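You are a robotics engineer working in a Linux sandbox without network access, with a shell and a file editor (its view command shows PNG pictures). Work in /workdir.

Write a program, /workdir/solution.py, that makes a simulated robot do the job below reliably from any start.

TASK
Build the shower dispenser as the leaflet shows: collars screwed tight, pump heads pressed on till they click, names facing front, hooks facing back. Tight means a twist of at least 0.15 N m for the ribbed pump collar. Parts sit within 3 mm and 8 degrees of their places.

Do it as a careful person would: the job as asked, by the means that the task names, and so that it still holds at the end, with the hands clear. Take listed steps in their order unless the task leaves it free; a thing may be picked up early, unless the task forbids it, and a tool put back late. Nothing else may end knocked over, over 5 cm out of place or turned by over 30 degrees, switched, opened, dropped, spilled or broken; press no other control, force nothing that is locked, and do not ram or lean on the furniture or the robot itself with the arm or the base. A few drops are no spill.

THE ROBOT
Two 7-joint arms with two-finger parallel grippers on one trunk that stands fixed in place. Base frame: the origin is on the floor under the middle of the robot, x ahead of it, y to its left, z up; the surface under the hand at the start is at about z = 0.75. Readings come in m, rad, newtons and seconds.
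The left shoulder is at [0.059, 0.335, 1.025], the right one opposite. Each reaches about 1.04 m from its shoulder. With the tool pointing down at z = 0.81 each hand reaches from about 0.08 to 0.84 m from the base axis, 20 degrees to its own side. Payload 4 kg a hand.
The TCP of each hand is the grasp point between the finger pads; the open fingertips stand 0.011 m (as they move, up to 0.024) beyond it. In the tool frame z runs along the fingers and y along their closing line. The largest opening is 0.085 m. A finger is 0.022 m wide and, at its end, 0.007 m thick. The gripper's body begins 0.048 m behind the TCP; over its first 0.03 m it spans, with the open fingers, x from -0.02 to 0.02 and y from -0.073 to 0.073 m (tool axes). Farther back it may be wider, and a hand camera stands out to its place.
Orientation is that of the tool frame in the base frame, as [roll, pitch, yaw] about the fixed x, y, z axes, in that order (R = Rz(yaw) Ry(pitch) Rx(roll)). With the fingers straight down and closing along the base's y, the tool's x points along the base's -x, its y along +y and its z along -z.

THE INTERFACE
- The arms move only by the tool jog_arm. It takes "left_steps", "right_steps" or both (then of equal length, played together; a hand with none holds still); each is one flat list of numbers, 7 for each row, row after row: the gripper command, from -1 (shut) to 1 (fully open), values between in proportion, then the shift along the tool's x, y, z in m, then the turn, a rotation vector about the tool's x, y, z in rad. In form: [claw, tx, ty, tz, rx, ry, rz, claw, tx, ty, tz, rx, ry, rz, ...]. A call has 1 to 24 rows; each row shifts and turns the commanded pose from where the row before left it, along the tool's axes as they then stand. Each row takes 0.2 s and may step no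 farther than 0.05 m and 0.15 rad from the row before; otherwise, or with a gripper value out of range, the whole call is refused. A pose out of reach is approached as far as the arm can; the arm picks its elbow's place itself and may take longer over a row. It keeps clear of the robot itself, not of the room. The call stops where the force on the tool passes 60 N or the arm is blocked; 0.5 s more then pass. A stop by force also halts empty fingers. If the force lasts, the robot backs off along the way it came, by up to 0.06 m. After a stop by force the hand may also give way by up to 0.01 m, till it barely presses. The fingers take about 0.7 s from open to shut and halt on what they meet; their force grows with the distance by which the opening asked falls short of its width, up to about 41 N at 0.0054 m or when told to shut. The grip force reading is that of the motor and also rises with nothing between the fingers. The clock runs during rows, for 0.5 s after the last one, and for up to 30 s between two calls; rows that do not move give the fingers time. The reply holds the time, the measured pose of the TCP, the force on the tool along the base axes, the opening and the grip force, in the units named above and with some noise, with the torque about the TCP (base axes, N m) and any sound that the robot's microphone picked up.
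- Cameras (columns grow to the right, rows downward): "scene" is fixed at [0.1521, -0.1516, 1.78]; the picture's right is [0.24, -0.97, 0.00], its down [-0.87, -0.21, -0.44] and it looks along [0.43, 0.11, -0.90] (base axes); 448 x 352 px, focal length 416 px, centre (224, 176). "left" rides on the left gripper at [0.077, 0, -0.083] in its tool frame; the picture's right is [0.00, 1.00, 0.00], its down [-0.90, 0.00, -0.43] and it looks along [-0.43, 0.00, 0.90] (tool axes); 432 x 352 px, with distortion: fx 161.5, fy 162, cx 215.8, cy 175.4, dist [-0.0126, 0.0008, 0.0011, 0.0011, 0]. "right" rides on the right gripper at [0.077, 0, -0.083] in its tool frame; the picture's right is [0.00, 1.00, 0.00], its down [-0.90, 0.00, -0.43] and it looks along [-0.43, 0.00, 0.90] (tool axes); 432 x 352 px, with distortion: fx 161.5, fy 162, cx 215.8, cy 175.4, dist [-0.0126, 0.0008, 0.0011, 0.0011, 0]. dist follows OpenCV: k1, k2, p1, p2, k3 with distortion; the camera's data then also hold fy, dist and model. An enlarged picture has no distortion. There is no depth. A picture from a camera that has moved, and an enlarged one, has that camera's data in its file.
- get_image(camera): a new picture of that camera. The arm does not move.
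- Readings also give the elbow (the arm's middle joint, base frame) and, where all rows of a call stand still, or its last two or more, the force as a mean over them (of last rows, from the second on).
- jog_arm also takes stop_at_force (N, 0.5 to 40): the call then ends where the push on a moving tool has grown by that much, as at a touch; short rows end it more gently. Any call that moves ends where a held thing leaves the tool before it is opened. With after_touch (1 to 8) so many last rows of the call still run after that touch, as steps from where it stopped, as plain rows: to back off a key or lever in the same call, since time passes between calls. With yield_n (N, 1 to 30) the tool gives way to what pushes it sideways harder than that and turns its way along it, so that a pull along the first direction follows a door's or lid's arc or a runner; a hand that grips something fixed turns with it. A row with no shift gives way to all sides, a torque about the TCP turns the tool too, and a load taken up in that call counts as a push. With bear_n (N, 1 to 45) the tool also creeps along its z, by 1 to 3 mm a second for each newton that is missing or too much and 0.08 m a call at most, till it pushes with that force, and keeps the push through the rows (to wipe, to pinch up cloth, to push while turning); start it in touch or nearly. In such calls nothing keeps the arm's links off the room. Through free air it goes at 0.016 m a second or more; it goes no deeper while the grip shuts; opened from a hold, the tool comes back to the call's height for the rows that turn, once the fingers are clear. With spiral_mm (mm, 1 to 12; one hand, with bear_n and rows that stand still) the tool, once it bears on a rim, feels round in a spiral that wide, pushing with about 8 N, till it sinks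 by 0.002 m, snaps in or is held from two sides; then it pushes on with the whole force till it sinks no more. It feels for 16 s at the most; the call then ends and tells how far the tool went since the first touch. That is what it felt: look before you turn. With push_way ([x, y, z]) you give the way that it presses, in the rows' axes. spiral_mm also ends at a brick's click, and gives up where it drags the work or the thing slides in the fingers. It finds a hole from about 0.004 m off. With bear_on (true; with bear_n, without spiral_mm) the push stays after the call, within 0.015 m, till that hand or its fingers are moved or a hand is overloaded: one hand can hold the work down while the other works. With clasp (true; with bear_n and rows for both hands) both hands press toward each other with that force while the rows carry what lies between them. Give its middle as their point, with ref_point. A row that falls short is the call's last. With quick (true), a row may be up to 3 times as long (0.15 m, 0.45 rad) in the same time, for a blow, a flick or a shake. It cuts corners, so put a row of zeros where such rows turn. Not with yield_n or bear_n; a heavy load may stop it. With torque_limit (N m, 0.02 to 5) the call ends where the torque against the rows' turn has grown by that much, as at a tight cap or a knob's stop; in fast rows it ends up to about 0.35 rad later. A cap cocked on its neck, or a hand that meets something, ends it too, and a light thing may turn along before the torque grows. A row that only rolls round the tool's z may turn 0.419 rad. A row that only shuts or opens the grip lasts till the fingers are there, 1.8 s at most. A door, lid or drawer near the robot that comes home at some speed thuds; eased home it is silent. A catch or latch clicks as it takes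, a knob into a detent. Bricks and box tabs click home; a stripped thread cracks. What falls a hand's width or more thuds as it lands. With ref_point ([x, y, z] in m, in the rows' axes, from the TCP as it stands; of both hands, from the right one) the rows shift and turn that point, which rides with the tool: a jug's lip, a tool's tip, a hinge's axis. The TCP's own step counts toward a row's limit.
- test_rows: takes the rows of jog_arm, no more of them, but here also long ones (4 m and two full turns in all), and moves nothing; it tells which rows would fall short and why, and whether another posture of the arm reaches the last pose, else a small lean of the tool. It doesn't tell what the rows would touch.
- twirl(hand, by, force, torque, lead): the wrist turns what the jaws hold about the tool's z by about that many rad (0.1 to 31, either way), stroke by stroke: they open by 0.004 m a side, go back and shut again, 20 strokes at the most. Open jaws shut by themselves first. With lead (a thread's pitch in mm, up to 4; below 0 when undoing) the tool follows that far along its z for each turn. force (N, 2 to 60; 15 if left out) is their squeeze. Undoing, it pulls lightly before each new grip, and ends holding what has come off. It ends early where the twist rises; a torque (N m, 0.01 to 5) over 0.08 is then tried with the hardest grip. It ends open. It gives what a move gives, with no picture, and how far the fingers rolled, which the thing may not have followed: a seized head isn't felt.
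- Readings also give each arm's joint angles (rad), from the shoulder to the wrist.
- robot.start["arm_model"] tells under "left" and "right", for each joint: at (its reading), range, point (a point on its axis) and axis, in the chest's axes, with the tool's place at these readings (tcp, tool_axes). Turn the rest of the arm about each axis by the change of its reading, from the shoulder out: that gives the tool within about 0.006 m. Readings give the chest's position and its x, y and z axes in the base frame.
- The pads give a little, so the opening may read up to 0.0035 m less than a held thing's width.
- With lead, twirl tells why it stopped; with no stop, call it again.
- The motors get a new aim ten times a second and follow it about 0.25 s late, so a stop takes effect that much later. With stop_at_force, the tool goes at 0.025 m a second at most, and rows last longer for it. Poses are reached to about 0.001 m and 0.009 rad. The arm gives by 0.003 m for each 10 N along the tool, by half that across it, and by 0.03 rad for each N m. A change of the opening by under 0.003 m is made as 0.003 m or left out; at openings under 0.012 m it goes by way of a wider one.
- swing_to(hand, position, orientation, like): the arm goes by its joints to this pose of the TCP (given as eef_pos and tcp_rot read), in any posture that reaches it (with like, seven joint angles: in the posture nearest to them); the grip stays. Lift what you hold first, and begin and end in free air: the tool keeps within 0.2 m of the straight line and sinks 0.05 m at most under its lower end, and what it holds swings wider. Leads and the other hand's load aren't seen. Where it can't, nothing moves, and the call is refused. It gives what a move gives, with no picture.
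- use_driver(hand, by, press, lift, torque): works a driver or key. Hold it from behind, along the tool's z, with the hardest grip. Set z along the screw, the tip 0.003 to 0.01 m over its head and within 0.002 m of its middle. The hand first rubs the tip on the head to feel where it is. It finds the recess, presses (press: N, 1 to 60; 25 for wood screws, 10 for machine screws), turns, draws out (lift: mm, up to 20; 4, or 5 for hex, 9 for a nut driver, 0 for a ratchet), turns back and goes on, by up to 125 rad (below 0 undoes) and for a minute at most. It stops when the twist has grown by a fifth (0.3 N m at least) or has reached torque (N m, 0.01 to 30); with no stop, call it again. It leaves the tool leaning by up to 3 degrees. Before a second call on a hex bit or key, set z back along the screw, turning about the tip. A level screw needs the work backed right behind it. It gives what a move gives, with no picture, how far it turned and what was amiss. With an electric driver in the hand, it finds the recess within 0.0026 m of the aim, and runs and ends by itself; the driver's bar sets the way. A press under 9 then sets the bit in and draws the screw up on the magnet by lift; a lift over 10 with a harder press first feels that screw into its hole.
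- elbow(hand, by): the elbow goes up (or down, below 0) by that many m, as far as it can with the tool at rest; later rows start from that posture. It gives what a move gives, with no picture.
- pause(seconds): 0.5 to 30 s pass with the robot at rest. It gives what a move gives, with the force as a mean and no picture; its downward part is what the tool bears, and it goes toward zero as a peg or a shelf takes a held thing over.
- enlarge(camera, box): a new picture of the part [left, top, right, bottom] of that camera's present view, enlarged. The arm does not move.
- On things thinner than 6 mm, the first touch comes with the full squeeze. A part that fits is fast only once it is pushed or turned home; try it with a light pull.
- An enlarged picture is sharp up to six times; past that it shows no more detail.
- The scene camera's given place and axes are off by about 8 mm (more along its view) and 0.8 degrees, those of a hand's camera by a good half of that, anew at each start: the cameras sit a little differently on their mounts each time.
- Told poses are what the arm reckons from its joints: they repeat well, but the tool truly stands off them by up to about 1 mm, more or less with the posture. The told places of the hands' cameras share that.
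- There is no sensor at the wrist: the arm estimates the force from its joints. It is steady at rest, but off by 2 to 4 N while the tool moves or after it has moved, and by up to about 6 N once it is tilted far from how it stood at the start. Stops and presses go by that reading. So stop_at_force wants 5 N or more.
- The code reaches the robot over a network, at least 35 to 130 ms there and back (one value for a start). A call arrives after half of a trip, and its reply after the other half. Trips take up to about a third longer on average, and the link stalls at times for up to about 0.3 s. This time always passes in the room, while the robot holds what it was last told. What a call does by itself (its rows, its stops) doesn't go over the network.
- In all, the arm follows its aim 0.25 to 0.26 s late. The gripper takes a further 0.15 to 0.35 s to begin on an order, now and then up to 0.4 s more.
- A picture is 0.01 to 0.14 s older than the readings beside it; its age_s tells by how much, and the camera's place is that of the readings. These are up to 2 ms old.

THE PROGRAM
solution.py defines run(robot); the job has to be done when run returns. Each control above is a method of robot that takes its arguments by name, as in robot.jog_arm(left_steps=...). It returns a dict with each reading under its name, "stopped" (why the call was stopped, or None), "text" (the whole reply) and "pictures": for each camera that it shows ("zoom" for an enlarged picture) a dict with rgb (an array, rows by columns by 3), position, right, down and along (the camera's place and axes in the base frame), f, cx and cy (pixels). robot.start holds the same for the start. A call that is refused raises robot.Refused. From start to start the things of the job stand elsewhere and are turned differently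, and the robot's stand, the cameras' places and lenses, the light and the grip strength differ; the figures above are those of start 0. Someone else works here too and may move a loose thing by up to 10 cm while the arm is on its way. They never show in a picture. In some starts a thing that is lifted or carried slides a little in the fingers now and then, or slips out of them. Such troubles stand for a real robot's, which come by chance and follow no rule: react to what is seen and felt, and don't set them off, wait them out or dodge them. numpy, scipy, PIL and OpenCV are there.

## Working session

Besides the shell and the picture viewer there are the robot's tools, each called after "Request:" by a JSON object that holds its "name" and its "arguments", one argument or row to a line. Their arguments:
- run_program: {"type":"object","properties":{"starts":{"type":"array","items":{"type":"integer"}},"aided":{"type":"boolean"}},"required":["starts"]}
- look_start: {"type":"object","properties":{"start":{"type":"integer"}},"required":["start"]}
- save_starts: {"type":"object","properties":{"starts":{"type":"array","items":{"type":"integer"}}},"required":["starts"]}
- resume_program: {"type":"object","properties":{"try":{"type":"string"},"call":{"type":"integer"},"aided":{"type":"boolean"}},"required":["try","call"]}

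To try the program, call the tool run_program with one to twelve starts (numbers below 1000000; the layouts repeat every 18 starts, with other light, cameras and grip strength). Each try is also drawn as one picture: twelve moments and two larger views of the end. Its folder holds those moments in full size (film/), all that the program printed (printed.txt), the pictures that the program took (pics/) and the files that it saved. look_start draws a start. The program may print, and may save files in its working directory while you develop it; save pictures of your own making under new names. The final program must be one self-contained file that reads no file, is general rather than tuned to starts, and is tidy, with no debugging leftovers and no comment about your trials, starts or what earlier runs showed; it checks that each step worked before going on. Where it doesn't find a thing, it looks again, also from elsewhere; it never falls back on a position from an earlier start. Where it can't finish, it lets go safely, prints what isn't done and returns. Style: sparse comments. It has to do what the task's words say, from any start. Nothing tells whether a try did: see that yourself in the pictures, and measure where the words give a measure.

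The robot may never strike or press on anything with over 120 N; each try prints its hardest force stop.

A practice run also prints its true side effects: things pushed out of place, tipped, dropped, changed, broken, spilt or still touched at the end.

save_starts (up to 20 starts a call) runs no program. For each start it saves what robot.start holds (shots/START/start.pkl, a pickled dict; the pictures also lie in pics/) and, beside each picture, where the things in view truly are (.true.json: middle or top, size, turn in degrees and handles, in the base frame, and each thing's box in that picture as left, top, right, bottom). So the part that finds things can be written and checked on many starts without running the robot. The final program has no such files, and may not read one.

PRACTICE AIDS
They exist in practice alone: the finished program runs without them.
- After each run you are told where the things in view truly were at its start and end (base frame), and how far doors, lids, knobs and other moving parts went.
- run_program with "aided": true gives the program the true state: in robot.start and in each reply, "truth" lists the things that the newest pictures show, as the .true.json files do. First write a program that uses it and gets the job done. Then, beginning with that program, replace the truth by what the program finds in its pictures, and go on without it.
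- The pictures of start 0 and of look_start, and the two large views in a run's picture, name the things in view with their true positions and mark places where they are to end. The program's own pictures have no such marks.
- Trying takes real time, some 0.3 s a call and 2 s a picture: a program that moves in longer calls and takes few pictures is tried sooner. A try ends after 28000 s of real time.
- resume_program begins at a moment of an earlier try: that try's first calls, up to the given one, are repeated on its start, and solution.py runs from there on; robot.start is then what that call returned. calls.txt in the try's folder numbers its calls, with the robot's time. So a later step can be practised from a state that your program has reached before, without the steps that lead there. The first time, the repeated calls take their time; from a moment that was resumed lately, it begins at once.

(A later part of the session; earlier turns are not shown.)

```bash
cd /workdir; cat tmp/drop.py; cat dev/build.py; cat dev/mock.py; cat dev/recover.py
```

```text
# ---- forced drops (practice only) ----
_D = {'arm': False, 'plan': None, 'broken': set()}
_KINDS = (PLATES, BOTTLES, SEALS, PUMPS, COLLARS, HEADS, HOOKS)
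_go = Hand.go
def _dropgo(self, *targets, step=0.04):
    if _D['arm'] and self.part and len(targets) > 4:
        _D['arm'] = False
        poses = self.path([self.within_reach(t) for t in targets], step)
        k = int(_D['rng'].integers(1, max(2, min(len(poses) - 2, 21))))
        rows = []
        for i, pose in enumerate(poses[:k + 3]):
            s = inverse(self.aim) @ pose
            if i == k: self.claw = float(np.clip((self.width + 0.015) / 0.0425 - 1, -1, 1))
            rows += [self.claw, *s[:3, 3], *turn_vector(s[:3, :3])]; self.aim = pose
        self.link.do('jog_arm', **{self.name + '_steps': [float(v) for v in rows]})
        self.aim = self.pose
        _say('DROP', self.part, 'row', k, 'of', len(poses), _d(self.load)); print('DROP', self.part, _d(self.load))
        self.lose()
    return _go(self, *targets, step=step)
Hand.go = _dropgo
_mount = Job.mount_part
import copy as _cp
_T0 = _tm.time()
def _retire(self, hand, kind, column):
    colour = self.colour_for(kind, column)
    while len(self.loose(kind, colour)) > self.needed(kind, colour) - 1:
        p = min(self.loose(kind, colour), key=lambda p: abs(p.middle[1] - hand.base[1, 3]) + (p.rest is kind.rests(False)[0])); p.kind = _cp.copy(kind)
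def _dropmount(self, hand, kind, column):
    if _D['plan'] is None:
        _D['rng'] = np.random.default_rng(_SEED + int(abs(self.link.robot.start['left_eef_pos'][0]) * 1e5))
        _D['plan'] = {(k, c) for k, c in STEPS if _D['rng'].random() < _P[_KINDS.index(k)]}
    if _tm.time() - _T0 > _CAP: raise Trouble('practice time is up')
    if column in _D['broken'] and kind in GOES_ON: return _retire(self, hand, kind, column)
    _D['arm'] = (kind, column) in _D['plan']; t = _S['calls']; armed = _D['arm']; _D['t'] = _tm.time(); _D['n'] = 0
    try:
        _mount(self, hand, kind, column)
        if armed: print('  fitted after', _S['calls'] - t, 'calls', int(_tm.time() - _D['t']), 's', len(self.loose(kind, self.colour_for(kind, column))), 'left of', self.needed(kind, self.colour_for(kind, column)) - 1)
    except Trouble as e:
        print('  FAILED', kind.name, column, e)
        if kind not in (PLATES, HOOKS): _D['broken'].add(column)
        try: self.free_hand(hand)
        except Trouble:
            hand.let_go()
        _retire(self, hand, kind, column)
Job.mount_part = _dropmount
_search = Job.search
def _logsearch(self, hand, kind, colour, place, height):
    _D['n'] = _D.get('n', 0) + 1
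    if _D['n'] > 4 or _D['n'] > 1 and _tm.time() - _D['t'] > 1000: raise Trouble('practice cap')
    n = len(_LOG['truth']); _search(self, hand, kind, colour, place, height); seen = {}
    for T in _LOG['truth'][n:]:
        for t in (T['things'] if isinstance(T, dict) else T or []):
            if t['name'].split()[-1] == kind.name.split()[-1]: seen[tuple(t['centre'])] = t
    _say('TRUE', [(t['name'], np.array(t['centre']) * 1000, t['yaw'], t['tilt']) for t in seen.values() if t['centre'][2] < 0.83])
    _say('LOOSE', [(_f(p), p.middle * 1000) for p in self.loose(kind, colour)])
Job.search = _logsearch
for _n in ('drag', 'make_ready'): _wrap(Job, _n, True)
_SEED, _CAP, _P = 2, 5400, (.25, .15, .4, .35, .35, .45, .4)
import glob,sys
s=''.join(open(f).read() for f in sorted(glob.glob('/workdir/src/*.py')))
if 'final' not in sys.argv: s+=open('/workdir/dev/tail.py').read()
for f in sys.argv[1:]:
    if f!='final': s+=open(f).read()
compile(s,'s','exec');open('/workdir/solution.py','w').write(s)
# kinematic mock: checks control flow, row limits and clearances with vision replaced by the truth
# usage: mock.py LAYOUT[:kindword:seed] ...   (kindword: that kind is dropped once on its way)
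exec(open('/workdir/dev/plan_test.py').read())
import copy,warnings;warnings.simplefilter('ignore')
class Mock:
    class Refused(Exception): pass
    def __init__(s,n,drop=None,seed=0):
        s.w=scene(n);s.r=dict(Rob(n).start);s.r.pop('pictures',None);s.start=dict(s.r);s.calls=0;s.pics=0;s.held={};s.worst={};s.where='';s.rows=0;s.hs={}
        s.T={h:frame(s.r[h+'_eef_pos'],Rotation.from_euler('xyz',s.r[h+'_tcp_rot']).as_matrix()) for h in('left','right')};s.open={'left':.085,'right':.085};s.spin=0
        s.drop=drop;s.rng=np.random.default_rng(int(seed));s.carry=0;s.skip=s.rng.integers(2);s.homes=[(p.kind,p.pose[:3,3].copy()) for p in s.w.parts if p.rest.holder]
    def contact(s,h):
        if h in s.held:
            p,hold=s.held[h];P=s.T[h]@hold;b=apply(inverse(s.w.left.base),P[:3,3])
            if abs(b[1])<.125 and abs(b[0])<.06 and P[2,2]>.9: return b[2]<p.kind.seat[2]+(.008 if p.kind is COLLARS else 0)
            if any(k is p.kind and np.linalg.norm((P[:3,3]-a)[:2])<.004 for k,a in s.homes): return P[2,3]<.76+p.kind.stored.height
            return min(lowest(p.kind.shape,P),lowest(gripper(s.open[h]),s.T[h])+.0007)<.7605
        if s.open[h]<.005:
            tip=apply(s.T[h],[[x,0,.024] for x in ((0,) if s.T[h][2,2]<-.99 else (-.011,0,.011))])
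            return BASE.gap(apply(inverse(s.w.left.base),tip)).min()<0 or tip[:,2].min()<.76 or any(p.kind.shape.gap(apply(inverse(p.pose),tip)).min()<0 for p in s.w.parts)
    def land(s,p):
        if getattr(s,'forced',None):
            P=s.forced;p.pose=frame(np.array(P[:3])*MM,Rotation.from_euler('xyz',P[3:],degrees=True).as_matrix());p.rest=Rest(P[2]-760,p.pose[:3,:3]);print('  dropped',p,desc(p.pose));return
        for i in range(999):
            rest=[r for r in (*p.kind.lying[:1 if p.kind is SEALS else 4],p.kind.standing,p.kind.upturned,*p.kind.tipped) if r];rest=rest[s.rng.integers(len(rest))];A=turn(Z*s.rng.uniform(0,7))@rest.axes
            P=frame([*(p.middle[:2]+s.rng.normal(0,.02+i*.001,2)-(A@p.kind.shape.middle)[:2]),.76+rest.height],A)
            if s.w.clearance(s.w.left,p.kind.shape,P,p)>.003: break
        p.pose,p.rest=P,rest;print('  dropped',p,desc(P))
    def jog_arm(s,left_steps=None,right_steps=None,**o):
        h='left' if left_steps else 'right';rows=np.reshape(left_steps or right_steps,(-1,7));s.calls+=1;stop=None;s.r['heard']=''
        assert len(rows)<=24
        for r in rows:
            s.rows+=1
            assert np.linalg.norm(r[1:4])<=.05 and (np.linalg.norm(r[4:])<=.15 or np.linalg.norm(r[1:6])<1e-6 and abs(r[6])<=.419),r
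            want=(r[0]+1)*.0425;T=s.T[h]
            if h in s.held and want>s.open[h]:
                p=s.held.pop(h)[0];s.spin=0 if s.spin>15.7 else s.spin;s.carry=0
                if s.where.startswith('put_down') and lowest(p.kind.shape,p.pose)>.762 and BASE.gap(apply(inverse(s.w.left.base),p.pose[None,:3,3]))[0]>0 and not any(k is p.kind and np.linalg.norm((p.pose[:3,3]-a)[:2])<.004 for k,a in s.homes): print('  falls %.1f'%(lowest(p.kind.shape,p.pose)*1000-760));p.pose=shifted(p.pose,(.76-lowest(p.kind.shape,p.pose))*Z)
                if s.where.startswith('put_down'): print('  put down',p,desc(p.pose),'tool',desc(T))
            if h not in s.held:
                was=s.open[h];s.open[h]=want
                if want<.019 and was>want:
                    for p in s.w.parts:
                        if p.kind.shape.gap(apply(inverse(p.pose),apply(T,[[x,y,z] for z in np.arange(0,.0235,.001) for x in np.arange(-.011,.012,.002) for y in ((0,) if p.kind not in (HOOKS,HEADS) else (-.012,0,.012))]))).min()<0: s.held[h]=(p,inverse(T)@p.pose);s.open[h]=getattr(J[0],h).width
            if o.get('bear_n')==6:
                p=min(s.w.parts,key=lambda p:np.linalg.norm(p.middle-apply(T,.024*Z)));p.pose=shifted(p.pose,T[:3,:3]@r[1:4])
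                if p.kind is PLATES and abs(p.pose[2,0])<.5: A=turn(Z*heading(p.pose))@turn(Y*QUARTER);p.rest=PLATES.lying[0];p.pose=frame([*(p.middle-A@PLATE.middle)[:2],.7617],A)
                if r is rows[0] or not getattr(s,'dr',0)==s.calls: s.dr=s.calls;print('  drag',p,desc(T))
            if 'torque_limit' in o:
                s.spin+=r[6]
                if s.spin>15.7+o['torque_limit']: stop='torque';break
            for k in range(8):
                if 'stop_at_force' in o and np.linalg.norm(r[4:])<1e-6:
                    s.T[h]=shifted(T,T[:3,:3]@r[1:4]*(k+1)/8)
                    if s.contact(h): stop='touch';s.r['heard']='snap' if o['stop_at_force']>20 else '';break
            if not stop: s.T[h]=T@frame(r[1:4],turn(r[4:]))
            pts=apply(s.T[h],gripper(s.open[h]).cloud)
            if h in s.held:
                p,hold=s.held[h];p.pose=s.T[h]@hold
                if 'stop_at_force' not in o and 'bear_n' not in o and not s.where.startswith(('lower','pick','screw')): pts=np.vstack([pts,p.cloud])
                s.carry+=s.where.startswith('travel')
                if s.where.startswith('travel'): s.hs.setdefault(p.kind.name.split()[-1],[]).append((p.cloud[:,2].min()-.76,p.middle[0]))
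                if s.drop and p.kind.name.endswith(s.drop) and s.carry==getattr(s,"at",9):
                    s.carry+=1;s.skip-=1
                    if s.skip<0: s.drop=None;pts=pts[:1]+1;s.land(p);del s.held[h];s.open[h]=want;s.carry=0;stop='it has left the tool'
            H=getattr(s.w,h);key=(s.where,'REACH');s.worst[key]=min(s.worst.get(key,1),.738-np.linalg.norm(s.T[h][:3,3]-.3095*s.T[h][:3,2]-H.shoulder)+.012*s.where.startswith('trav'))
            key=(s.where,'FOLD');s.worst[key]=min(s.worst.get(key,1),np.linalg.norm(s.T[h][:3,3]-.3095*s.T[h][:3,2]-H.shoulder)-.235+.012*s.where.startswith('trav'))
            key=(s.where,'FLOOR');s.worst[key]=min(s.worst.get(key,1),apply(s.T[h],gripper(s.open[h]).cloud)[:,2].min()-.76)
            for q,(sh,at) in zip([str(p) for p in s.w.parts]+['base','sheet'],s.w.obstacles(s.w.left)):
                if h in s.held and at is s.held[h][0].pose: continue
                g=sh.gap(apply(inverse(at),pts)).min();key=(s.where,q.split()[-1]);s.worst[key]=min(s.worst.get(key,1),g)
            if stop:break
        for h in s.T:
            s.r[h+'_eef_pos']=s.T[h][:3,3].copy();s.r[h+'_tcp_rot']=Rotation.from_matrix(s.T[h][:3,:3]).as_euler('xyz');s.r[h+'_opening']=s.open[h]
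            H=s.w.left if h=='left' else s.w.right;s.r[h+'_joint angles']=[0]*6+[2.5-H.side*H.attitude(s.T[h])[1]]
        s.r['right_ft_torque']=[0,0,.13+max(0,s.spin-15.7)]
        return dict(s.r,stopped=stop,text='')
    def pause(s,seconds): return dict(s.r,stopped=None,text='')
    def enlarge(s,camera,box):
        s.pics+=1;C=s.T[camera]@Hand.CAMERA
        return dict(s.r,pictures=dict(zoom=dict(rgb=np.random.randint(90,110,(88,108,3),np.uint8),position=C[:3,3],right=C[:3,0],down=C[:3,1],along=C[:3,2],f=40,cx=54,cy=44)))
def fit(shape,pose,*a,**k): return M.w.left.base.copy() if shape is BASE else pose
def support(*a,**k): return .8
def colour_share(*a,**k): return 1
def candidates(*a,**k): return [(1,M.w.left.base.copy())]
_SH={}
def held_pose(kind,hold,view):
    if __import__('os').environ.get('SHIFT'):
        _SH[kind]=_SH.get(kind,0)+1
        if _SH[kind] in (4,5): return hold,.2
    return hold,.8
def spot(kind,level,views,low,high,colour=None,others=(),*a,**k):
    return [copy.copy(p) for p in M.w.parts if p.kind is kind and p.colour==colour and (p.middle[:2]>low).all() and (p.middle[:2]<high).all() and not any(sh is kind.shape and np.linalg.norm((at-p.pose)[:3,3])<.012 for sh,at in others)]
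lettering=lambda *a:(-1,.025)
Job.read_leaflet=lambda s,h:('orange','green','blue')
J=[0];_ji=Job.__init__
def ji(s,r): _ji(s,r);J[0]=s
Job.__init__=ji
def tag(n):
    f=getattr(Job,n)
    def w(s,*a,**k):
        old=M.where;p=next((x for x in a if isinstance(x,Part)),a[0].part);M.where=n+' '+(p.kind.name.split()[-1] if p else '')
        try:return f(s,*a,**k)
        finally:M.where=old
    setattr(Job,n,w)
for n in('travel','pick','put','lower_in','screw','press','put_down','calibrate','drag'):tag(n)
for a in sys.argv[1:]:
    _SH.clear();a=a.split(':');M=Mock(int(a[0]),*a[1:]);t=time.time();run(M)
    print('  heights',{k:(len(v),int(1000*np.median(np.array(v)[:,0])),int(1000*np.min(np.array(v)[:,1]))) for k,v in M.hs.items()})
    print(a,'calls',M.calls,'rows',M.rows,'pics',M.pics,'%.0fs'%(time.time()-t),{' / '.join(k):round(v*1000) for k,v in M.worst.items() if v<(.012 if k[0].startswith('trav') else .002) and not(k[0].startswith(('press','calib')) and v>-.001)},flush=True)
# recover.py KINDWORD seed0 seed1 : mock from just before that kind's step until the dropped part is fitted
import sys,io,contextlib
word,a,b=sys.argv[1],int(sys.argv[2]),int(sys.argv[3]);verbose=len(sys.argv)>4;sys.argv=sys.argv[:1]
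exec(open('/workdir/dev/mock.py').read())
CASES={'pump':[(127,1,[464.8,-296.9,762.5,0,82.6,87.1]),(128,2,[443.3,-278.7,762.3,0,82.4,31.8]),(142,0,[450.2,-253.8,762,-.6,77.2,54.5]),(142,1,[446,-248.7,776.9,-179.6,78.1,7.7]),(142,2,[416.2,-190.9,762.3,0,82.6,-9.7]),(142,1,[495.1,-254.5,762.8,0,82.5,122.2])],
'hook':[(130,1,[596.3,-86.8,762.2,0,74,-4.9]),(131,0,[589.2,141.7,766.8,90,0,68.1]),(133,0,[612.7,-256.3,791.3,-175.5,87.4,-174.4]),(137,1,[635.7,-259.2,763,165.4,-89.8,79.9]),(135,1,[669.1,-59.6,767.9,-90.1,.1,-179.8])],
'seal':[(131,2,[588.3,66.9,766.2,2.3,61,-153.1])],'head':[(127,0,[566.6,92.2,760.1,-78.2,-10.9,-4.7])]}
if verbose:
    _g=Job.grasp_for
    def gf(s,h,p,pose,slant,*but):
        r=_g(s,h,p,pose,slant,*but)
        if sys._getframe(1).f_code.co_name=='moves_for': print('   grasp',p,slant,'room %.1f'%(r[0]*1000),r[1] and ('w%.0f '%(r[1].width*1000)+desc(pose@r[1].pose)))
        return r
    Job.grasp_for=gf
for seed in range(a,b):
    case=CASES[word][-seed-1] if seed<0 else None
    M=Mock(case[0]%18 if case else seed%18,word,abs(seed));M.forced=case and case[2];M.skip=0;j=Job(M);j.site=j.left.base=j.right.base=M.w.left.base.copy();j.order=('orange','green','blue')
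    first=next(i for i,(k,c) in enumerate(STEPS) if k.name.endswith(word));n=first+(case[1] if case else M.rng.integers(2 if word=='hook' else 3));M.carryat=0
    for k,c in STEPS[:n]:
        p=min([p for p in M.w.parts if p.kind is k and p.colour==j.colour_for(k,c) and not p.seated],key=lambda p:abs(p.middle[1]-j.site[1,3]))
        if p.rest.holder: j.vacant.append((k,frame([*apply(p.pose,Z*p.rest.hidden/2)[:2],.76+p.rest.height],turn(Z*heading(p.pose)))));M.w.vacant.append(j.vacant[-1])
        p.in_base=frame(k.seat+Y*c*(113 if k is HOOKS else PITCH)*MM);p.pose=j.site@p.in_base;p.column=c
    j.parts=[copy.copy(p) for p in M.w.parts];j.steps=STEPS[n:];k,c=STEPS[n];h=j.hand_for(k);M.at=M.rng.integers(3,14);out=io.StringIO();t=time.time();res='ok'
    with contextlib.redirect_stdout(sys.stdout if verbose else out):
        try:
            j.park(j.left);j.park(j.right)
            while j.steps and j.steps[0][0] is k: j.mount_part(h,*j.steps[0]);del j.steps[0]
        except Trouble as e: res='FAIL '+str(e)
    L=out.getvalue().split('\n');bad={' / '.join(k):round(v*1000) for k,v in M.worst.items() if v<(.004 if k[0].startswith('trav') else -.0015) and not k[0].startswith(('press','calib'))}
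    print(word,seed,res,'downs',sum('put down' in l for l in L),'drags',sum('drag' in l for l in L),'looks',sum('Looking' in l for l in L),'%.0fs'%(time.time()-t),bad or '',next((l[9:] for l in L if 'dropped' in l),'') if res!='ok' or bad else '',flush=True)
```

```bash
cd /workdir; cat src/c_vision.py
```

```text
class View:
    """An undistorted picture. mount is the camera's error (shift, turn), shared with its hand."""

    def __init__(self, picture, mount, tool, opening):
        self.rgb = picture["rgb"]
        self.smooth = cv2.GaussianBlur(self.rgb.astype(np.float32), (0, 0), 0.9)
        self.f, self.centre = picture["f"], np.array([picture["cx"], picture["cy"]]) - 0.5
        u, _, v = np.linalg.svd(np.c_[picture["right"], picture["down"], picture["along"]])
        self.told = frame(picture["position"], u @ v)
        self.mount, self.tool = mount, tool
        self.fingers = Shape(fillers=gripper_boxes(opening))
        gx, gy = (cv2.Sobel(self.smooth, cv2.CV_32F, *d) / 8 for d in ((1, 0), (0, 1)))
        doubled = np.dstack([(gx * gx - gy * gy).mean(2), 2 * (gx * gy).mean(2)])
        power = np.linalg.norm(doubled, axis=2, keepdims=True)
        self.faint = max(1.5, 2.5 * np.sqrt(np.percentile(power, 40)))
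        self.directions = doubled / (power + self.faint ** 2)
        self.fields = {}
        self.busy = cv2.blur(np.linalg.norm(self.directions, axis=2), (9, 9))
        greys = self.smooth[np.ptp(self.smooth, axis=2) < 0.25 * self.smooth.max(2)]
        cast = unit(np.median(greys, axis=0) + 1) * 3 ** 0.5 if len(greys) > 2000 else 1
        self.hue, self.saturation, self.value = cv2.split(
            cv2.cvtColor(np.float32(self.smooth / cast / 255), cv2.COLOR_RGB2HSV))
        self.tinted = {colour: self.tint(colour, COLOURS[colour][2]) for colour in COLOURS}

    def tint(self, colour, saturation):
        low, high, _ = COLOURS[colour]
        return np.float32((self.hue > low) & (self.hue < high) & (self.saturation > saturation) & (self.value > 0.08))

    def filled(self, colour, point):
        """Where the colour shows, with holes up to a bottle neck's width near the point filled in."""
        size = int(0.022 / self.pixel_size(point)) | 1
        return cv2.morphologyEx(self.tinted[colour], cv2.MORPH_CLOSE, np.ones((size, size)))

    def edge_field(self, reach):
        """For eight ways that an edge may run: how clearly one passes within so many pixels."""
        if reach not in self.fields:
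            angles = np.arange(8) * np.pi / 4
            field = np.float32([self.directions @ (np.cos(a), np.sin(a)) for a in angles]).clip(0) ** 2
            disc = cv2.getStructuringElement(cv2.MORPH_ELLIPSE, (2 * reach + 1,) * 2)
            field = np.array([cv2.dilate(layer, disc) for layer in field])
            field -= 0.6 * np.array([cv2.blur(layer, (4 * reach + 7,) * 2) for layer in field])
            field[:, [0, -1]] = field[:, :, [0, -1]] = np.nan
            self.fields[reach] = field
        return self.fields[reach]

    @property
    def camera(self):
        return self.told @ frame(self.mount[:3], turn(self.mount[3:]))

    def project(self, points):
        local = apply(inverse(self.camera), points)
        return local[..., :2] / np.maximum(local[..., 2:], 1e-3) * self.f + self.centre

    def on_level(self, pixels, height):
        camera = self.camera
        rays = np.c_[(np.reshape(pixels, (-1, 2)) - self.centre) / self.f, np.ones(np.size(pixels) // 2)]
        rays = rays @ camera[:3, :3].T
        return camera[:3, 3] + rays * ((height - camera[2, 3]) / np.minimum(rays[:, 2], -1e-3))[:, None]

    def shows(self, points, margin=0.3 * MM):
        pixels = self.project(points)
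        inside = ((pixels > 2) & (pixels < np.array(self.rgb.shape[1::-1]) - 3)).all(-1)
        to_tool = inverse(self.tool)
        return inside & ~self.fingers.hides(apply(to_tool, points), apply(to_tool, self.camera[:3, 3]), margin)

    def pixel_size(self, point):
        return max(apply(inverse(self.camera), point)[2], 0.02) / self.f

    def read(self, image, points):
        return sample(image, self.project(points)[None])[0]

    def edges_of(self, shape, pose, floor=-np.inf, others=(), anywhere=False):
        """The shape's edge points in sight (in its own frame) and the picture's normals there."""
        eye = self.camera[:3, 3]
        edges = shape.seen_from(apply(inverse(pose), eye))
        points = apply(pose, edges[:, :3])
        keep = points[:, 2] > floor
        if not anywhere:
            keep &= self.shows(points)
        for other, at in others:
            keep &= ~other.hides(apply(inverse(at), points), apply(inverse(at), eye), -0.5 * MM)
        tangents = self.project(points + MM * edges[:, 3:] @ pose[:3, :3].T) - self.project(points)
        keep &= np.linalg.norm(tangents, axis=1) > 0.15 * MM / self.pixel_size(pose[:3, 3])
        return edges[keep, :3], unit(tangents[keep, ::-1] * [1, -1])

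    def nearest_edges(self, pixels, normals, reach):
        """How far along each normal the likeliest edge lies, and how clear it is (0 to 1)."""
        steps = np.arange(-np.ceil(reach) - 1, np.ceil(reach) + 1.1, 0.5)
        line = pixels[:, None] + steps[:, None] * normals[:, None]
        aside = 1.5 * (normals[:, ::-1] * [1, -1])[:, None]
        left, middle, right = (sample(self.smooth, line + k * aside) for k in (-1, 0, 1))
        mean = (left + middle + right) / 3
        across = np.sqrt(((mean[:, 2:] - mean[:, :-2]) ** 2).mean(2))
        lengthwise = np.sqrt(((right - left)[:, 1:-1] ** 2).mean(2)) / 3
        a, b, c = across[:, :-2], across[:, 1:-1], across[:, 2:]
        clear = b ** 2 / (b ** 2 + self.faint ** 2 + (2.5 * lengthwise[:, 1:-1]) ** 2) * ((b >= a) & (b > c))
        steps = steps[2:-2]
        best = np.argmax(clear * b ** 0.3 * np.exp(-(steps / reach) ** 2), axis=1)
        a, b, c, clear = (v[np.arange(len(best)), best] for v in (a, b, c, clear))
        return steps[best] + 0.25 * np.clip((a - c) / np.minimum(a - 2 * b + c, -1e-6), -2, 2), clear


def sample(image, pixels):
    pixels = np.clip(pixels, -10, 2000).astype(np.float32)
    return cv2.remap(image, pixels[..., 0], pixels[..., 1], cv2.INTER_LINEAR, borderMode=cv2.BORDER_REPLICATE)


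def both_ways(normals):
    """Weights for the edges that run mainly one way and for those across them: one long line is no match."""
    return (normals @ np.linalg.eigh(normals.T @ normals)[1]) ** 2


def balanced(total, count):
    count = count + 1e-9
    return np.prod((total.clip(0) / count) ** (0.2 + 0.6 * count / count.sum(-1, keepdims=True)), axis=-1)


def support(shape, pose, views, floor=-np.inf, others=()):
    """The share of the shape's edges that the pictures bear out; less if little of it is in sight."""
    total, count, possible = np.zeros(2), np.zeros(2), 0
    for view in views:
        points, normals = view.edges_of(shape, pose, floor, others)
        possible = max(possible, len(view.edges_of(shape, pose, floor, anywhere=True)[0]))
        if len(points):
            slack = max(0.9, 0.4 * MM / view.pixel_size(pose[:3, 3]))
            offsets, clear = view.nearest_edges(view.project(apply(pose, points)), normals, 1.5 * slack)
            weights = both_ways(normals)
            total += (clear * np.exp(-0.5 * (offsets / slack) ** 2)) @ weights
            count += weights.sum(0)
    return float(balanced(total, count) * min(1, count.sum() / (0.45 * possible + 1)))


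def fit(shape, pose, views, spread, axes=np.eye(3), reach=2.5 * MM, floor=-np.inf, others=(), mount_spread=None,
        pivot=None):
    """Moves the pose onto the pictures' edges. spread: how far it may be off along and about the given axes.

    With mount_spread the camera's mount is corrected as well.
    """
    pivot = apply(pose, shape.middle) if pivot is None else pivot
    spread = np.r_[spread, [] if mount_spread is None else mount_spread] + 1e-7
    start, state, first_mount = pose, np.zeros(len(spread)), views[0].mount.copy()
    for window in np.r_[np.geomspace(reach, 0.6 * MM, 7), 0.5 * MM, 0.5 * MM]:
        rows, errors = [np.diag(1 / spread)], [-state / spread]
        for view in views:
            points, normals = view.edges_of(shape, pose, floor, others)
            if len(points) < 5:
                continue
            points, camera, size = apply(pose, points), view.camera, view.pixel_size(pivot)
            span = max(1.5, window / size)
            offsets, clear = view.nearest_edges(view.project(points), normals, span)
            local = apply(inverse(camera), points)
            slope = np.c_[normals, -(normals * local[:, :2]).sum(1) / local[:, 2]] * view.f / local[:, 2:]
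            world = slope @ camera[:3, :3].T
            columns = [world @ axes, np.cross(points - pivot - axes @ state[:3], world) @ axes]
            if mount_spread is not None:
                columns += [-slope, -np.cross(local, slope)]
            weight = np.sqrt(clear / (1 + (2.5 * offsets / span) ** 2)) / max(0.7, 0.6 * span)
            rows.append(np.hstack(columns) * weight[:, None])
            errors.append(offsets * weight)
        state += np.linalg.lstsq(np.vstack(rows) * spread, np.concatenate(errors), rcond=None)[0] * spread
        pose = frame(pivot + axes @ state[:3], turn(axes @ state[3:6])) @ shifted(start, -pivot)
        if mount_spread is not None:
            views[0].mount[:] = first_mount + state[6:]
    return pose


def match(shape, poses, shifts, views, slack, floor=-np.inf, others=(), points_used=70):
    """Rough scores for every pose moved by every shift, from how the pictures' edges run."""
    total, count = np.zeros((2, len(poses), len(shifts), 2))
    for view in views:
        centre = apply(poses[0], shape.middle)
        if not view.shows(centre + shifts, -3 * MM).any():
            continue
        field = view.edge_field(int(np.clip(round(slack / view.pixel_size(centre) - 0.3), 0, 6)))
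        to_camera = inverse(view.camera)
        moves = (shifts @ to_camera[:3, :3].T).astype(np.float32)
        for i, pose in enumerate(poses):
            points, normals = view.edges_of(shape, pose, floor, others, anywhere=True)
            if len(points) < 5:
                continue
            chosen = np.linspace(0, len(points) - 1, min(points_used, len(points))).astype(int)
            ways = np.round(np.arctan2(normals[chosen, 1], normals[chosen, 0]) * 8 / np.pi).astype(int) % 8
            local = apply(to_camera @ pose, points[chosen]).astype(np.float32) + moves[:, None]
            columns, rows = (np.clip(local[..., k] / local[..., 2] * view.f + (view.centre[k] + 0.5), 0,
                                     field.shape[2 - k] - 1).astype(np.int32) for k in (0, 1))
            seen, weights = field[ways, rows, columns], both_ways(normals[chosen]) / len(chosen)
            total[i] += np.nan_to_num(seen) @ weights
            count[i] += np.isfinite(seen) @ weights
    return balanced(total, count) * (1 - 0.6 * np.exp(-count.sum(2)))


def colour_share(shape, pose, colour, views, floor=-np.inf, others=()):
    """The share of the shape that shows the colour, where no other bottle is in line with it."""
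    points = apply(pose, shape.middle + 0.7 * (shape.cloud - shape.middle))
    points, seen = points[points[:, 2] > floor + 2 * MM], []
    for view in views:
        eye, keep = view.camera[:3, 3], view.shows(points)
        for other, at in others:
            if other is BOTTLE:
                keep &= ~other.hides(apply(inverse(at), 2 * points - eye), apply(inverse(at), eye), 2 * MM)
        seen += list(view.read(view.tinted[colour], points)[keep])
    return np.mean(seen) if len(seen) > 0.2 * len(points) else 0.0


def candidates(shape, rest, level, views, low, high, colour=None, grid=2.5 * MM, yaws=None, tile=0.09):
    """(score, pose) of the best match in each patch where the shape's middle may lie between low and high."""
    if yaws is None:
        spread = np.linalg.norm(((shape.cloud - shape.middle) @ rest.axes.T)[:, :2], axis=1).max()
        yaws = np.linspace(0, rest.period, max(1, round(rest.period * spread / (1.7 * grid))), endpoint=False)
    in_sight = shape.cloud[(shape.cloud @ rest.axes.T)[:, 2] + rest.height > rest.hidden]
    middle = (in_sight.min(0) + in_sight.max(0)) / 2
    height = level + rest.height + (rest.axes @ middle)[2]
    steps = np.arange(-tile / 2, tile / 2, grid)
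    all_shifts = np.array([(a, b, 0) for a in steps for b in steps])
    found = []
    for x, y in itertools.product(*(np.arange(a, b, tile) + tile / 2 for a, b in zip(low, high))):
        places = all_shifts + (x, y, height)
        likely, sighted = np.zeros(len(places)), np.zeros(len(places))
        for view in views:
            size = max(3, int(2 * shape.radius / view.pixel_size(places[0])))
            hint = view.filled(colour, places[0]) if colour else cv2.dilate(view.busy, np.ones((size // 2 + 1,) * 2))
            sighted += view.shows(places)
            likely += view.shows(places) * view.read(hint, places)
        shifts = all_shifts[(likely > (0.45 if colour else 0.3) * sighted) & (places[:, :2] <= high).all(1)]
        if not len(shifts):
            continue
        turns = [turn(Z * yaw) @ rest.axes for yaw in yaws]
        poses = [frame((x, y, height) - axes @ middle, axes) for axes in turns]
        scores = match(shape, poses, shifts, views, grid / 2, level + rest.hidden)
        for _ in range(3):
            i, k = np.unravel_index(scores.argmax(), scores.shape)
            if scores[i, k] > 0.08:
                found.append((scores[i, k], shifted(poses[i], shifts[k])))
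            scores[:, np.linalg.norm(shifts - shifts[k], axis=1) < 4 * grid] = 0
    return sorted(found, key=lambda c: -c[0])


def base_near(pose, view):
    """The quality and the pose of the base, as a camera has it whose mount isn't known yet."""
    shifts = square_grid(28 * MM, 2 * MM, np.arange(-28, 29, 4) * MM)
    scores = match(BASE, [pose], shifts, [view], 1.5 * MM, points_used=200)
    pose = fit(BASE, shifted(pose, shifts[scores.argmax()]), [view], [5 * MM] * 3 + [0.02, 0.02, 0.04], reach=5 * MM)
    return support(BASE, pose, [view]), pose


def refined(kind, rest, level, pose, views, colour=None, reach=3 * MM, others=()):
    """The part fitted near the pose, as it rests."""
    floor = level + rest.hidden
    spread = [4 * MM, 4 * MM, 0.3 * MM + 0.03 * rest.play, rest.play, rest.play, 0.15 if rest.period else 0]
    others = [(shape, at) for shape, at in others if shape.gap(apply(inverse(at), pose[None, :3, 3])) < 0.15]
    pose = fit(kind.shape, pose, views, spread, reach=reach, floor=floor, others=others)
    quality = support(kind.shape, pose, views, floor, others)
    cloud = apply(pose, kind.shape.cloud)
    cloud = cloud[cloud[:, 2] > floor + 3 * MM]
    gaps = [shape.gap(apply(inverse(at), cloud)) for shape, at in others]
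    if any((gap < MM).mean() > 0.45 or (gap < -1.5 * MM).mean() > 0.1 for gap in gaps):
        quality = 0
    if len(views) > 1 and sum(view.shows(apply(pose, kind.shape.middle[None]))[0] for view in views) < 2:
        quality *= 0.75
    if colour:
        quality *= min(1, colour_share(kind.shape, pose, colour, views, floor, others) / 0.7)
    return Part(kind, pose, rest, quality, colour)


def askew(kind, level, pose, views, colour, others, reach=6 * MM):
    """The part fitted near the pose, leaning on something or propped up by it."""
    pose = fit(kind.shape, pose, views, [reach] * 3 + [0.15] * 3, reach=reach)
    rest = Rest((pose[2, 3] - level) / MM, pose[:3, :3], play=3)
    part = refined(kind, rest, level, pose, views, colour, reach / 2, others)
    part.quality -= 0.03 if -MAT_THICKNESS - 3 * MM < part.cloud[:, 2].min() - level < 0.08 else 1
    return part


def coloured_bodies(colour, level, views, low, high, step=6 * MM):
    """The middles of bottle-sized spaces that show the colour from every side."""
    spans = [np.arange(a, b, step) for a, b in zip((*low, level - 0.01), (*high, level + 0.13))]
    grid = np.stack(np.meshgrid(*spans, indexing="ij"), -1)
    points, (hits, seen) = grid.reshape(-1, 3), np.zeros((2, grid[..., 0].size))
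    for view in views:
        shown = view.shows(points)
        mask = view.filled(colour, view.on_level(view.centre, level + 0.06)[0])
        seen += shown
        hits += shown * sample(mask, view.project(grid).reshape(len(grid), -1, 2)).ravel()
    full = uniform_filter(np.float32((hits > 0.7 * seen) & (seen > 1)).reshape(grid.shape[:3]), 9, mode="constant")
    middles, full = [], full.ravel()
    while full.max() > 0.4 and len(middles) < 2:
        near = np.linalg.norm(points - points[full.argmax()], axis=1) < 0.07
        middles.append(points[near & (full > 0.85 * full.max())].mean(0))
        full[near] = 0
    return middles


def askew_bottles(colour, level, views, low, high, others):
    """Bottles in any attitude and at any height."""
    attitudes = [turn(Z * bearing) @ turn(Y * tilt) @ turn(Z * (roll - bearing))
                 for tilt in np.arange(0, 106, 15) * DEG for roll in np.arange(0, 90, 18) * DEG
                 for bearing in np.linspace(0, WHOLE, max(1, round(22 * np.sin(tilt))), endpoint=False)]
    across, upward = np.arange(-10, 11, 4) * MM, np.arange(-21, 15, 7) * MM
    shifts, parts = np.array(list(itertools.product(across, across, upward))), []
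    for middle in coloured_bodies(colour, level, views, low, high):
        near = sorted(views, key=lambda v: -v.shows(middle + 2 * shifts).mean() / v.pixel_size(middle))[:4]
        poses = [frame(middle - axes @ BOTTLE.middle, axes) for axes in attitudes]
        scores = match(BOTTLE, poses, shifts, near, 2.5 * MM)
        for i in np.argsort(-scores.max(1))[:16]:
            parts.append(askew(BOTTLES, level, shifted(poses[i], shifts[scores[i].argmax()]), views, colour, others))
    return parts


def leaning(kind, level, views, low, high, colour, others):
    """Parts that are propped up by something."""
    guesses = [guess for rest in kind.leanings()
               for guess in candidates(kind.shape, rest, level, views, low, high, colour, 4 * MM, tile=0.14)[:4]]
    guesses.sort(key=lambda guess: -guess[0])
    return [askew(kind, level, pose, views, colour, others) for _, pose in guesses[:40]]


def perched(kind, seat, view):
    """The part somewhere over its seat, at any lean."""
    leans = [turn(tilt * DEG * turn(Z * bearing)[:, 0]) for tilt in (0, 9, 18, 27)
             for bearing in np.linspace(0, WHOLE, 1 + tilt // 2, endpoint=False)]
    middle = frame(Z * kind.top / 2)
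    poses = [seat @ middle @ frame(axes=lean) @ inverse(middle) for lean in leans]
    shifts = square_grid(6 * MM, 1.5 * MM, np.arange(0, 30, 1.5) * MM)
    scores = match(kind.shape, poses, shifts, [view], 0.8 * MM, points_used=120)
    guesses = [shifted(poses[i], shifts[scores[i].argmax()]) for i in np.argsort(-scores.max(1))[:12]]
    return max((askew(kind, seat[2, 3], pose, [view], None, (), 1.5 * MM) for pose in guesses), key=lambda p: p.quality)


def spot(kind, level, views, low, high, colour=None, others=(), anyhow=False, tries=20):
    """Possible parts of a kind in the pictures, the best first and no two in one place."""
    grid, parts = 3.5 * MM if kind is BOTTLES else 2.5 * MM, []
    rests = kind.rests(anyhow or kind is BOTTLES)
    for rest in rests:
        guesses = candidates(kind.shape, rest, level, views, low, high, colour, grid)[:tries // min(3, len(rests))]
        parts += [refined(kind, rest, level, pose, views, colour, 1.3 * grid, others) for _, pose in guesses]
    if kind is BOTTLES and not any(part.quality > 0.57 for part in parts):
        parts += askew_bottles(colour, level, views, low, high, others)
    elif anyhow:
        likely = sorted((p for p in parts if not p.rest.holder), key=lambda p: -p.quality)[:10]
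        parts += [askew(kind, level, p.pose, views, colour, others) for p in likely]
        if not any(part.quality > 0.54 for part in parts) and (high - low).max() < 0.3:
            parts += leaning(kind, level, views, low, high, colour, others)
    distinct = []
    for part in sorted(parts, key=lambda p: -p.quality):
        if all(np.linalg.norm(part.middle - other.middle) > kind.shape.radius for other in distinct):
            distinct.append(part)
    return distinct


def held_pose(kind, hold, view):
    """The held part's pose in the tool frame, and its quality. It may have slid, swung or rolled between the pads."""
    shape, axes = kind.shape, view.tool[:3, :3]
    pivot = apply(view.tool, 16 * MM * Z)

    def guesses(axis, angles, shifts, count=3, slack=0.4 * MM):
        poses = [frame(pivot, turn(axis * a * DEG)) @ shifted(start, -pivot) for a in angles]
        scores = match(shape, poses, shifts, [view], slack, points_used=150)
        best = np.unravel_index(np.argsort(-scores, None)[:count], scores.shape)
        return [shifted(poses[i], shifts[k]) for i, k in zip(*best)]

    def best_fit(poses, aside=0.3 * MM, along=MM, swinging=0.002):
        spread = [aside, MM, along, 0.1 * shape.radius, swinging, 0.004]
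        poses = [fit(shape, pose, [view], spread, axes, 1.2 * MM, pivot=pivot) for pose in poses]
        return best_of((support(shape, pose, [view]), pose) for pose in poses)

    start, steps = view.tool @ hold, np.arange(-2, 2.1, 0.5)
    rolls = steps if kind in (PUMPS, HOOKS) else [0]
    quality, pose = best_fit([start] + guesses(axes[:, 0], rolls, np.outer(steps, MM * axes[:, 1])), along=0.3 * MM)
    down = np.outer(np.arange(-3, 14), -MM * Z)
    twists = range(-20, 21) if kind is HEADS else [0]
    for other, margin in ((best_fit(guesses(axes[:, 2], twists, down)), 0.08),
                          (best_fit(guesses(axes[:, 1], range(-16, 17), down), swinging=0.02), 0.15)):
        if other[0] > max(0.42, quality + margin):
            quality, pose = other
    for step, wide, enough in ((1, 7, 0.5), (2, 13, 0.42)):
        if quality < enough:
            anywhere = step * np.vstack([down + axes[:, 0] * x * MM for x in range(-wide, wide + 1)])
            poses = guesses(axes[:, 1], range(-24, 25, 2 * step - 1), anywhere, 12, 0.45 * step * MM)
            other = best_fit(poses, MM, MM, 0.02)
            x, _, z = apply(inverse(view.tool) @ other[1], shape.cloud).T
            if other[0] > max(0.42, quality + 0.08) and x.min() < 9 * MM and x.max() > -9 * MM and z.min() < 0.02:
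                quality, pose = other
    return inverse(view.tool) @ pose, quality


def lettering(pose, view):
    """The face of a name plate that is in view (-1 or 1 along its x), and the height of the white letters on it."""
    side = np.sign(apply(inverse(pose), view.camera[:3, 3])[0])
    spots = np.array(list(itertools.product([2 * side], np.arange(-14, 14, 0.4), np.arange(4, 32, 0.4)))) * MM
    saturation, white = (view.read(image, apply(pose, spots)) for image in (view.saturation, view.smooth.min(2)))
    letters = (saturation < 0.55 * np.median(saturation)) | (white > 1.4 * np.median(white) + 10)
    return side, np.median(spots[letters, 2]) if letters.mean() > 0.04 else None
```

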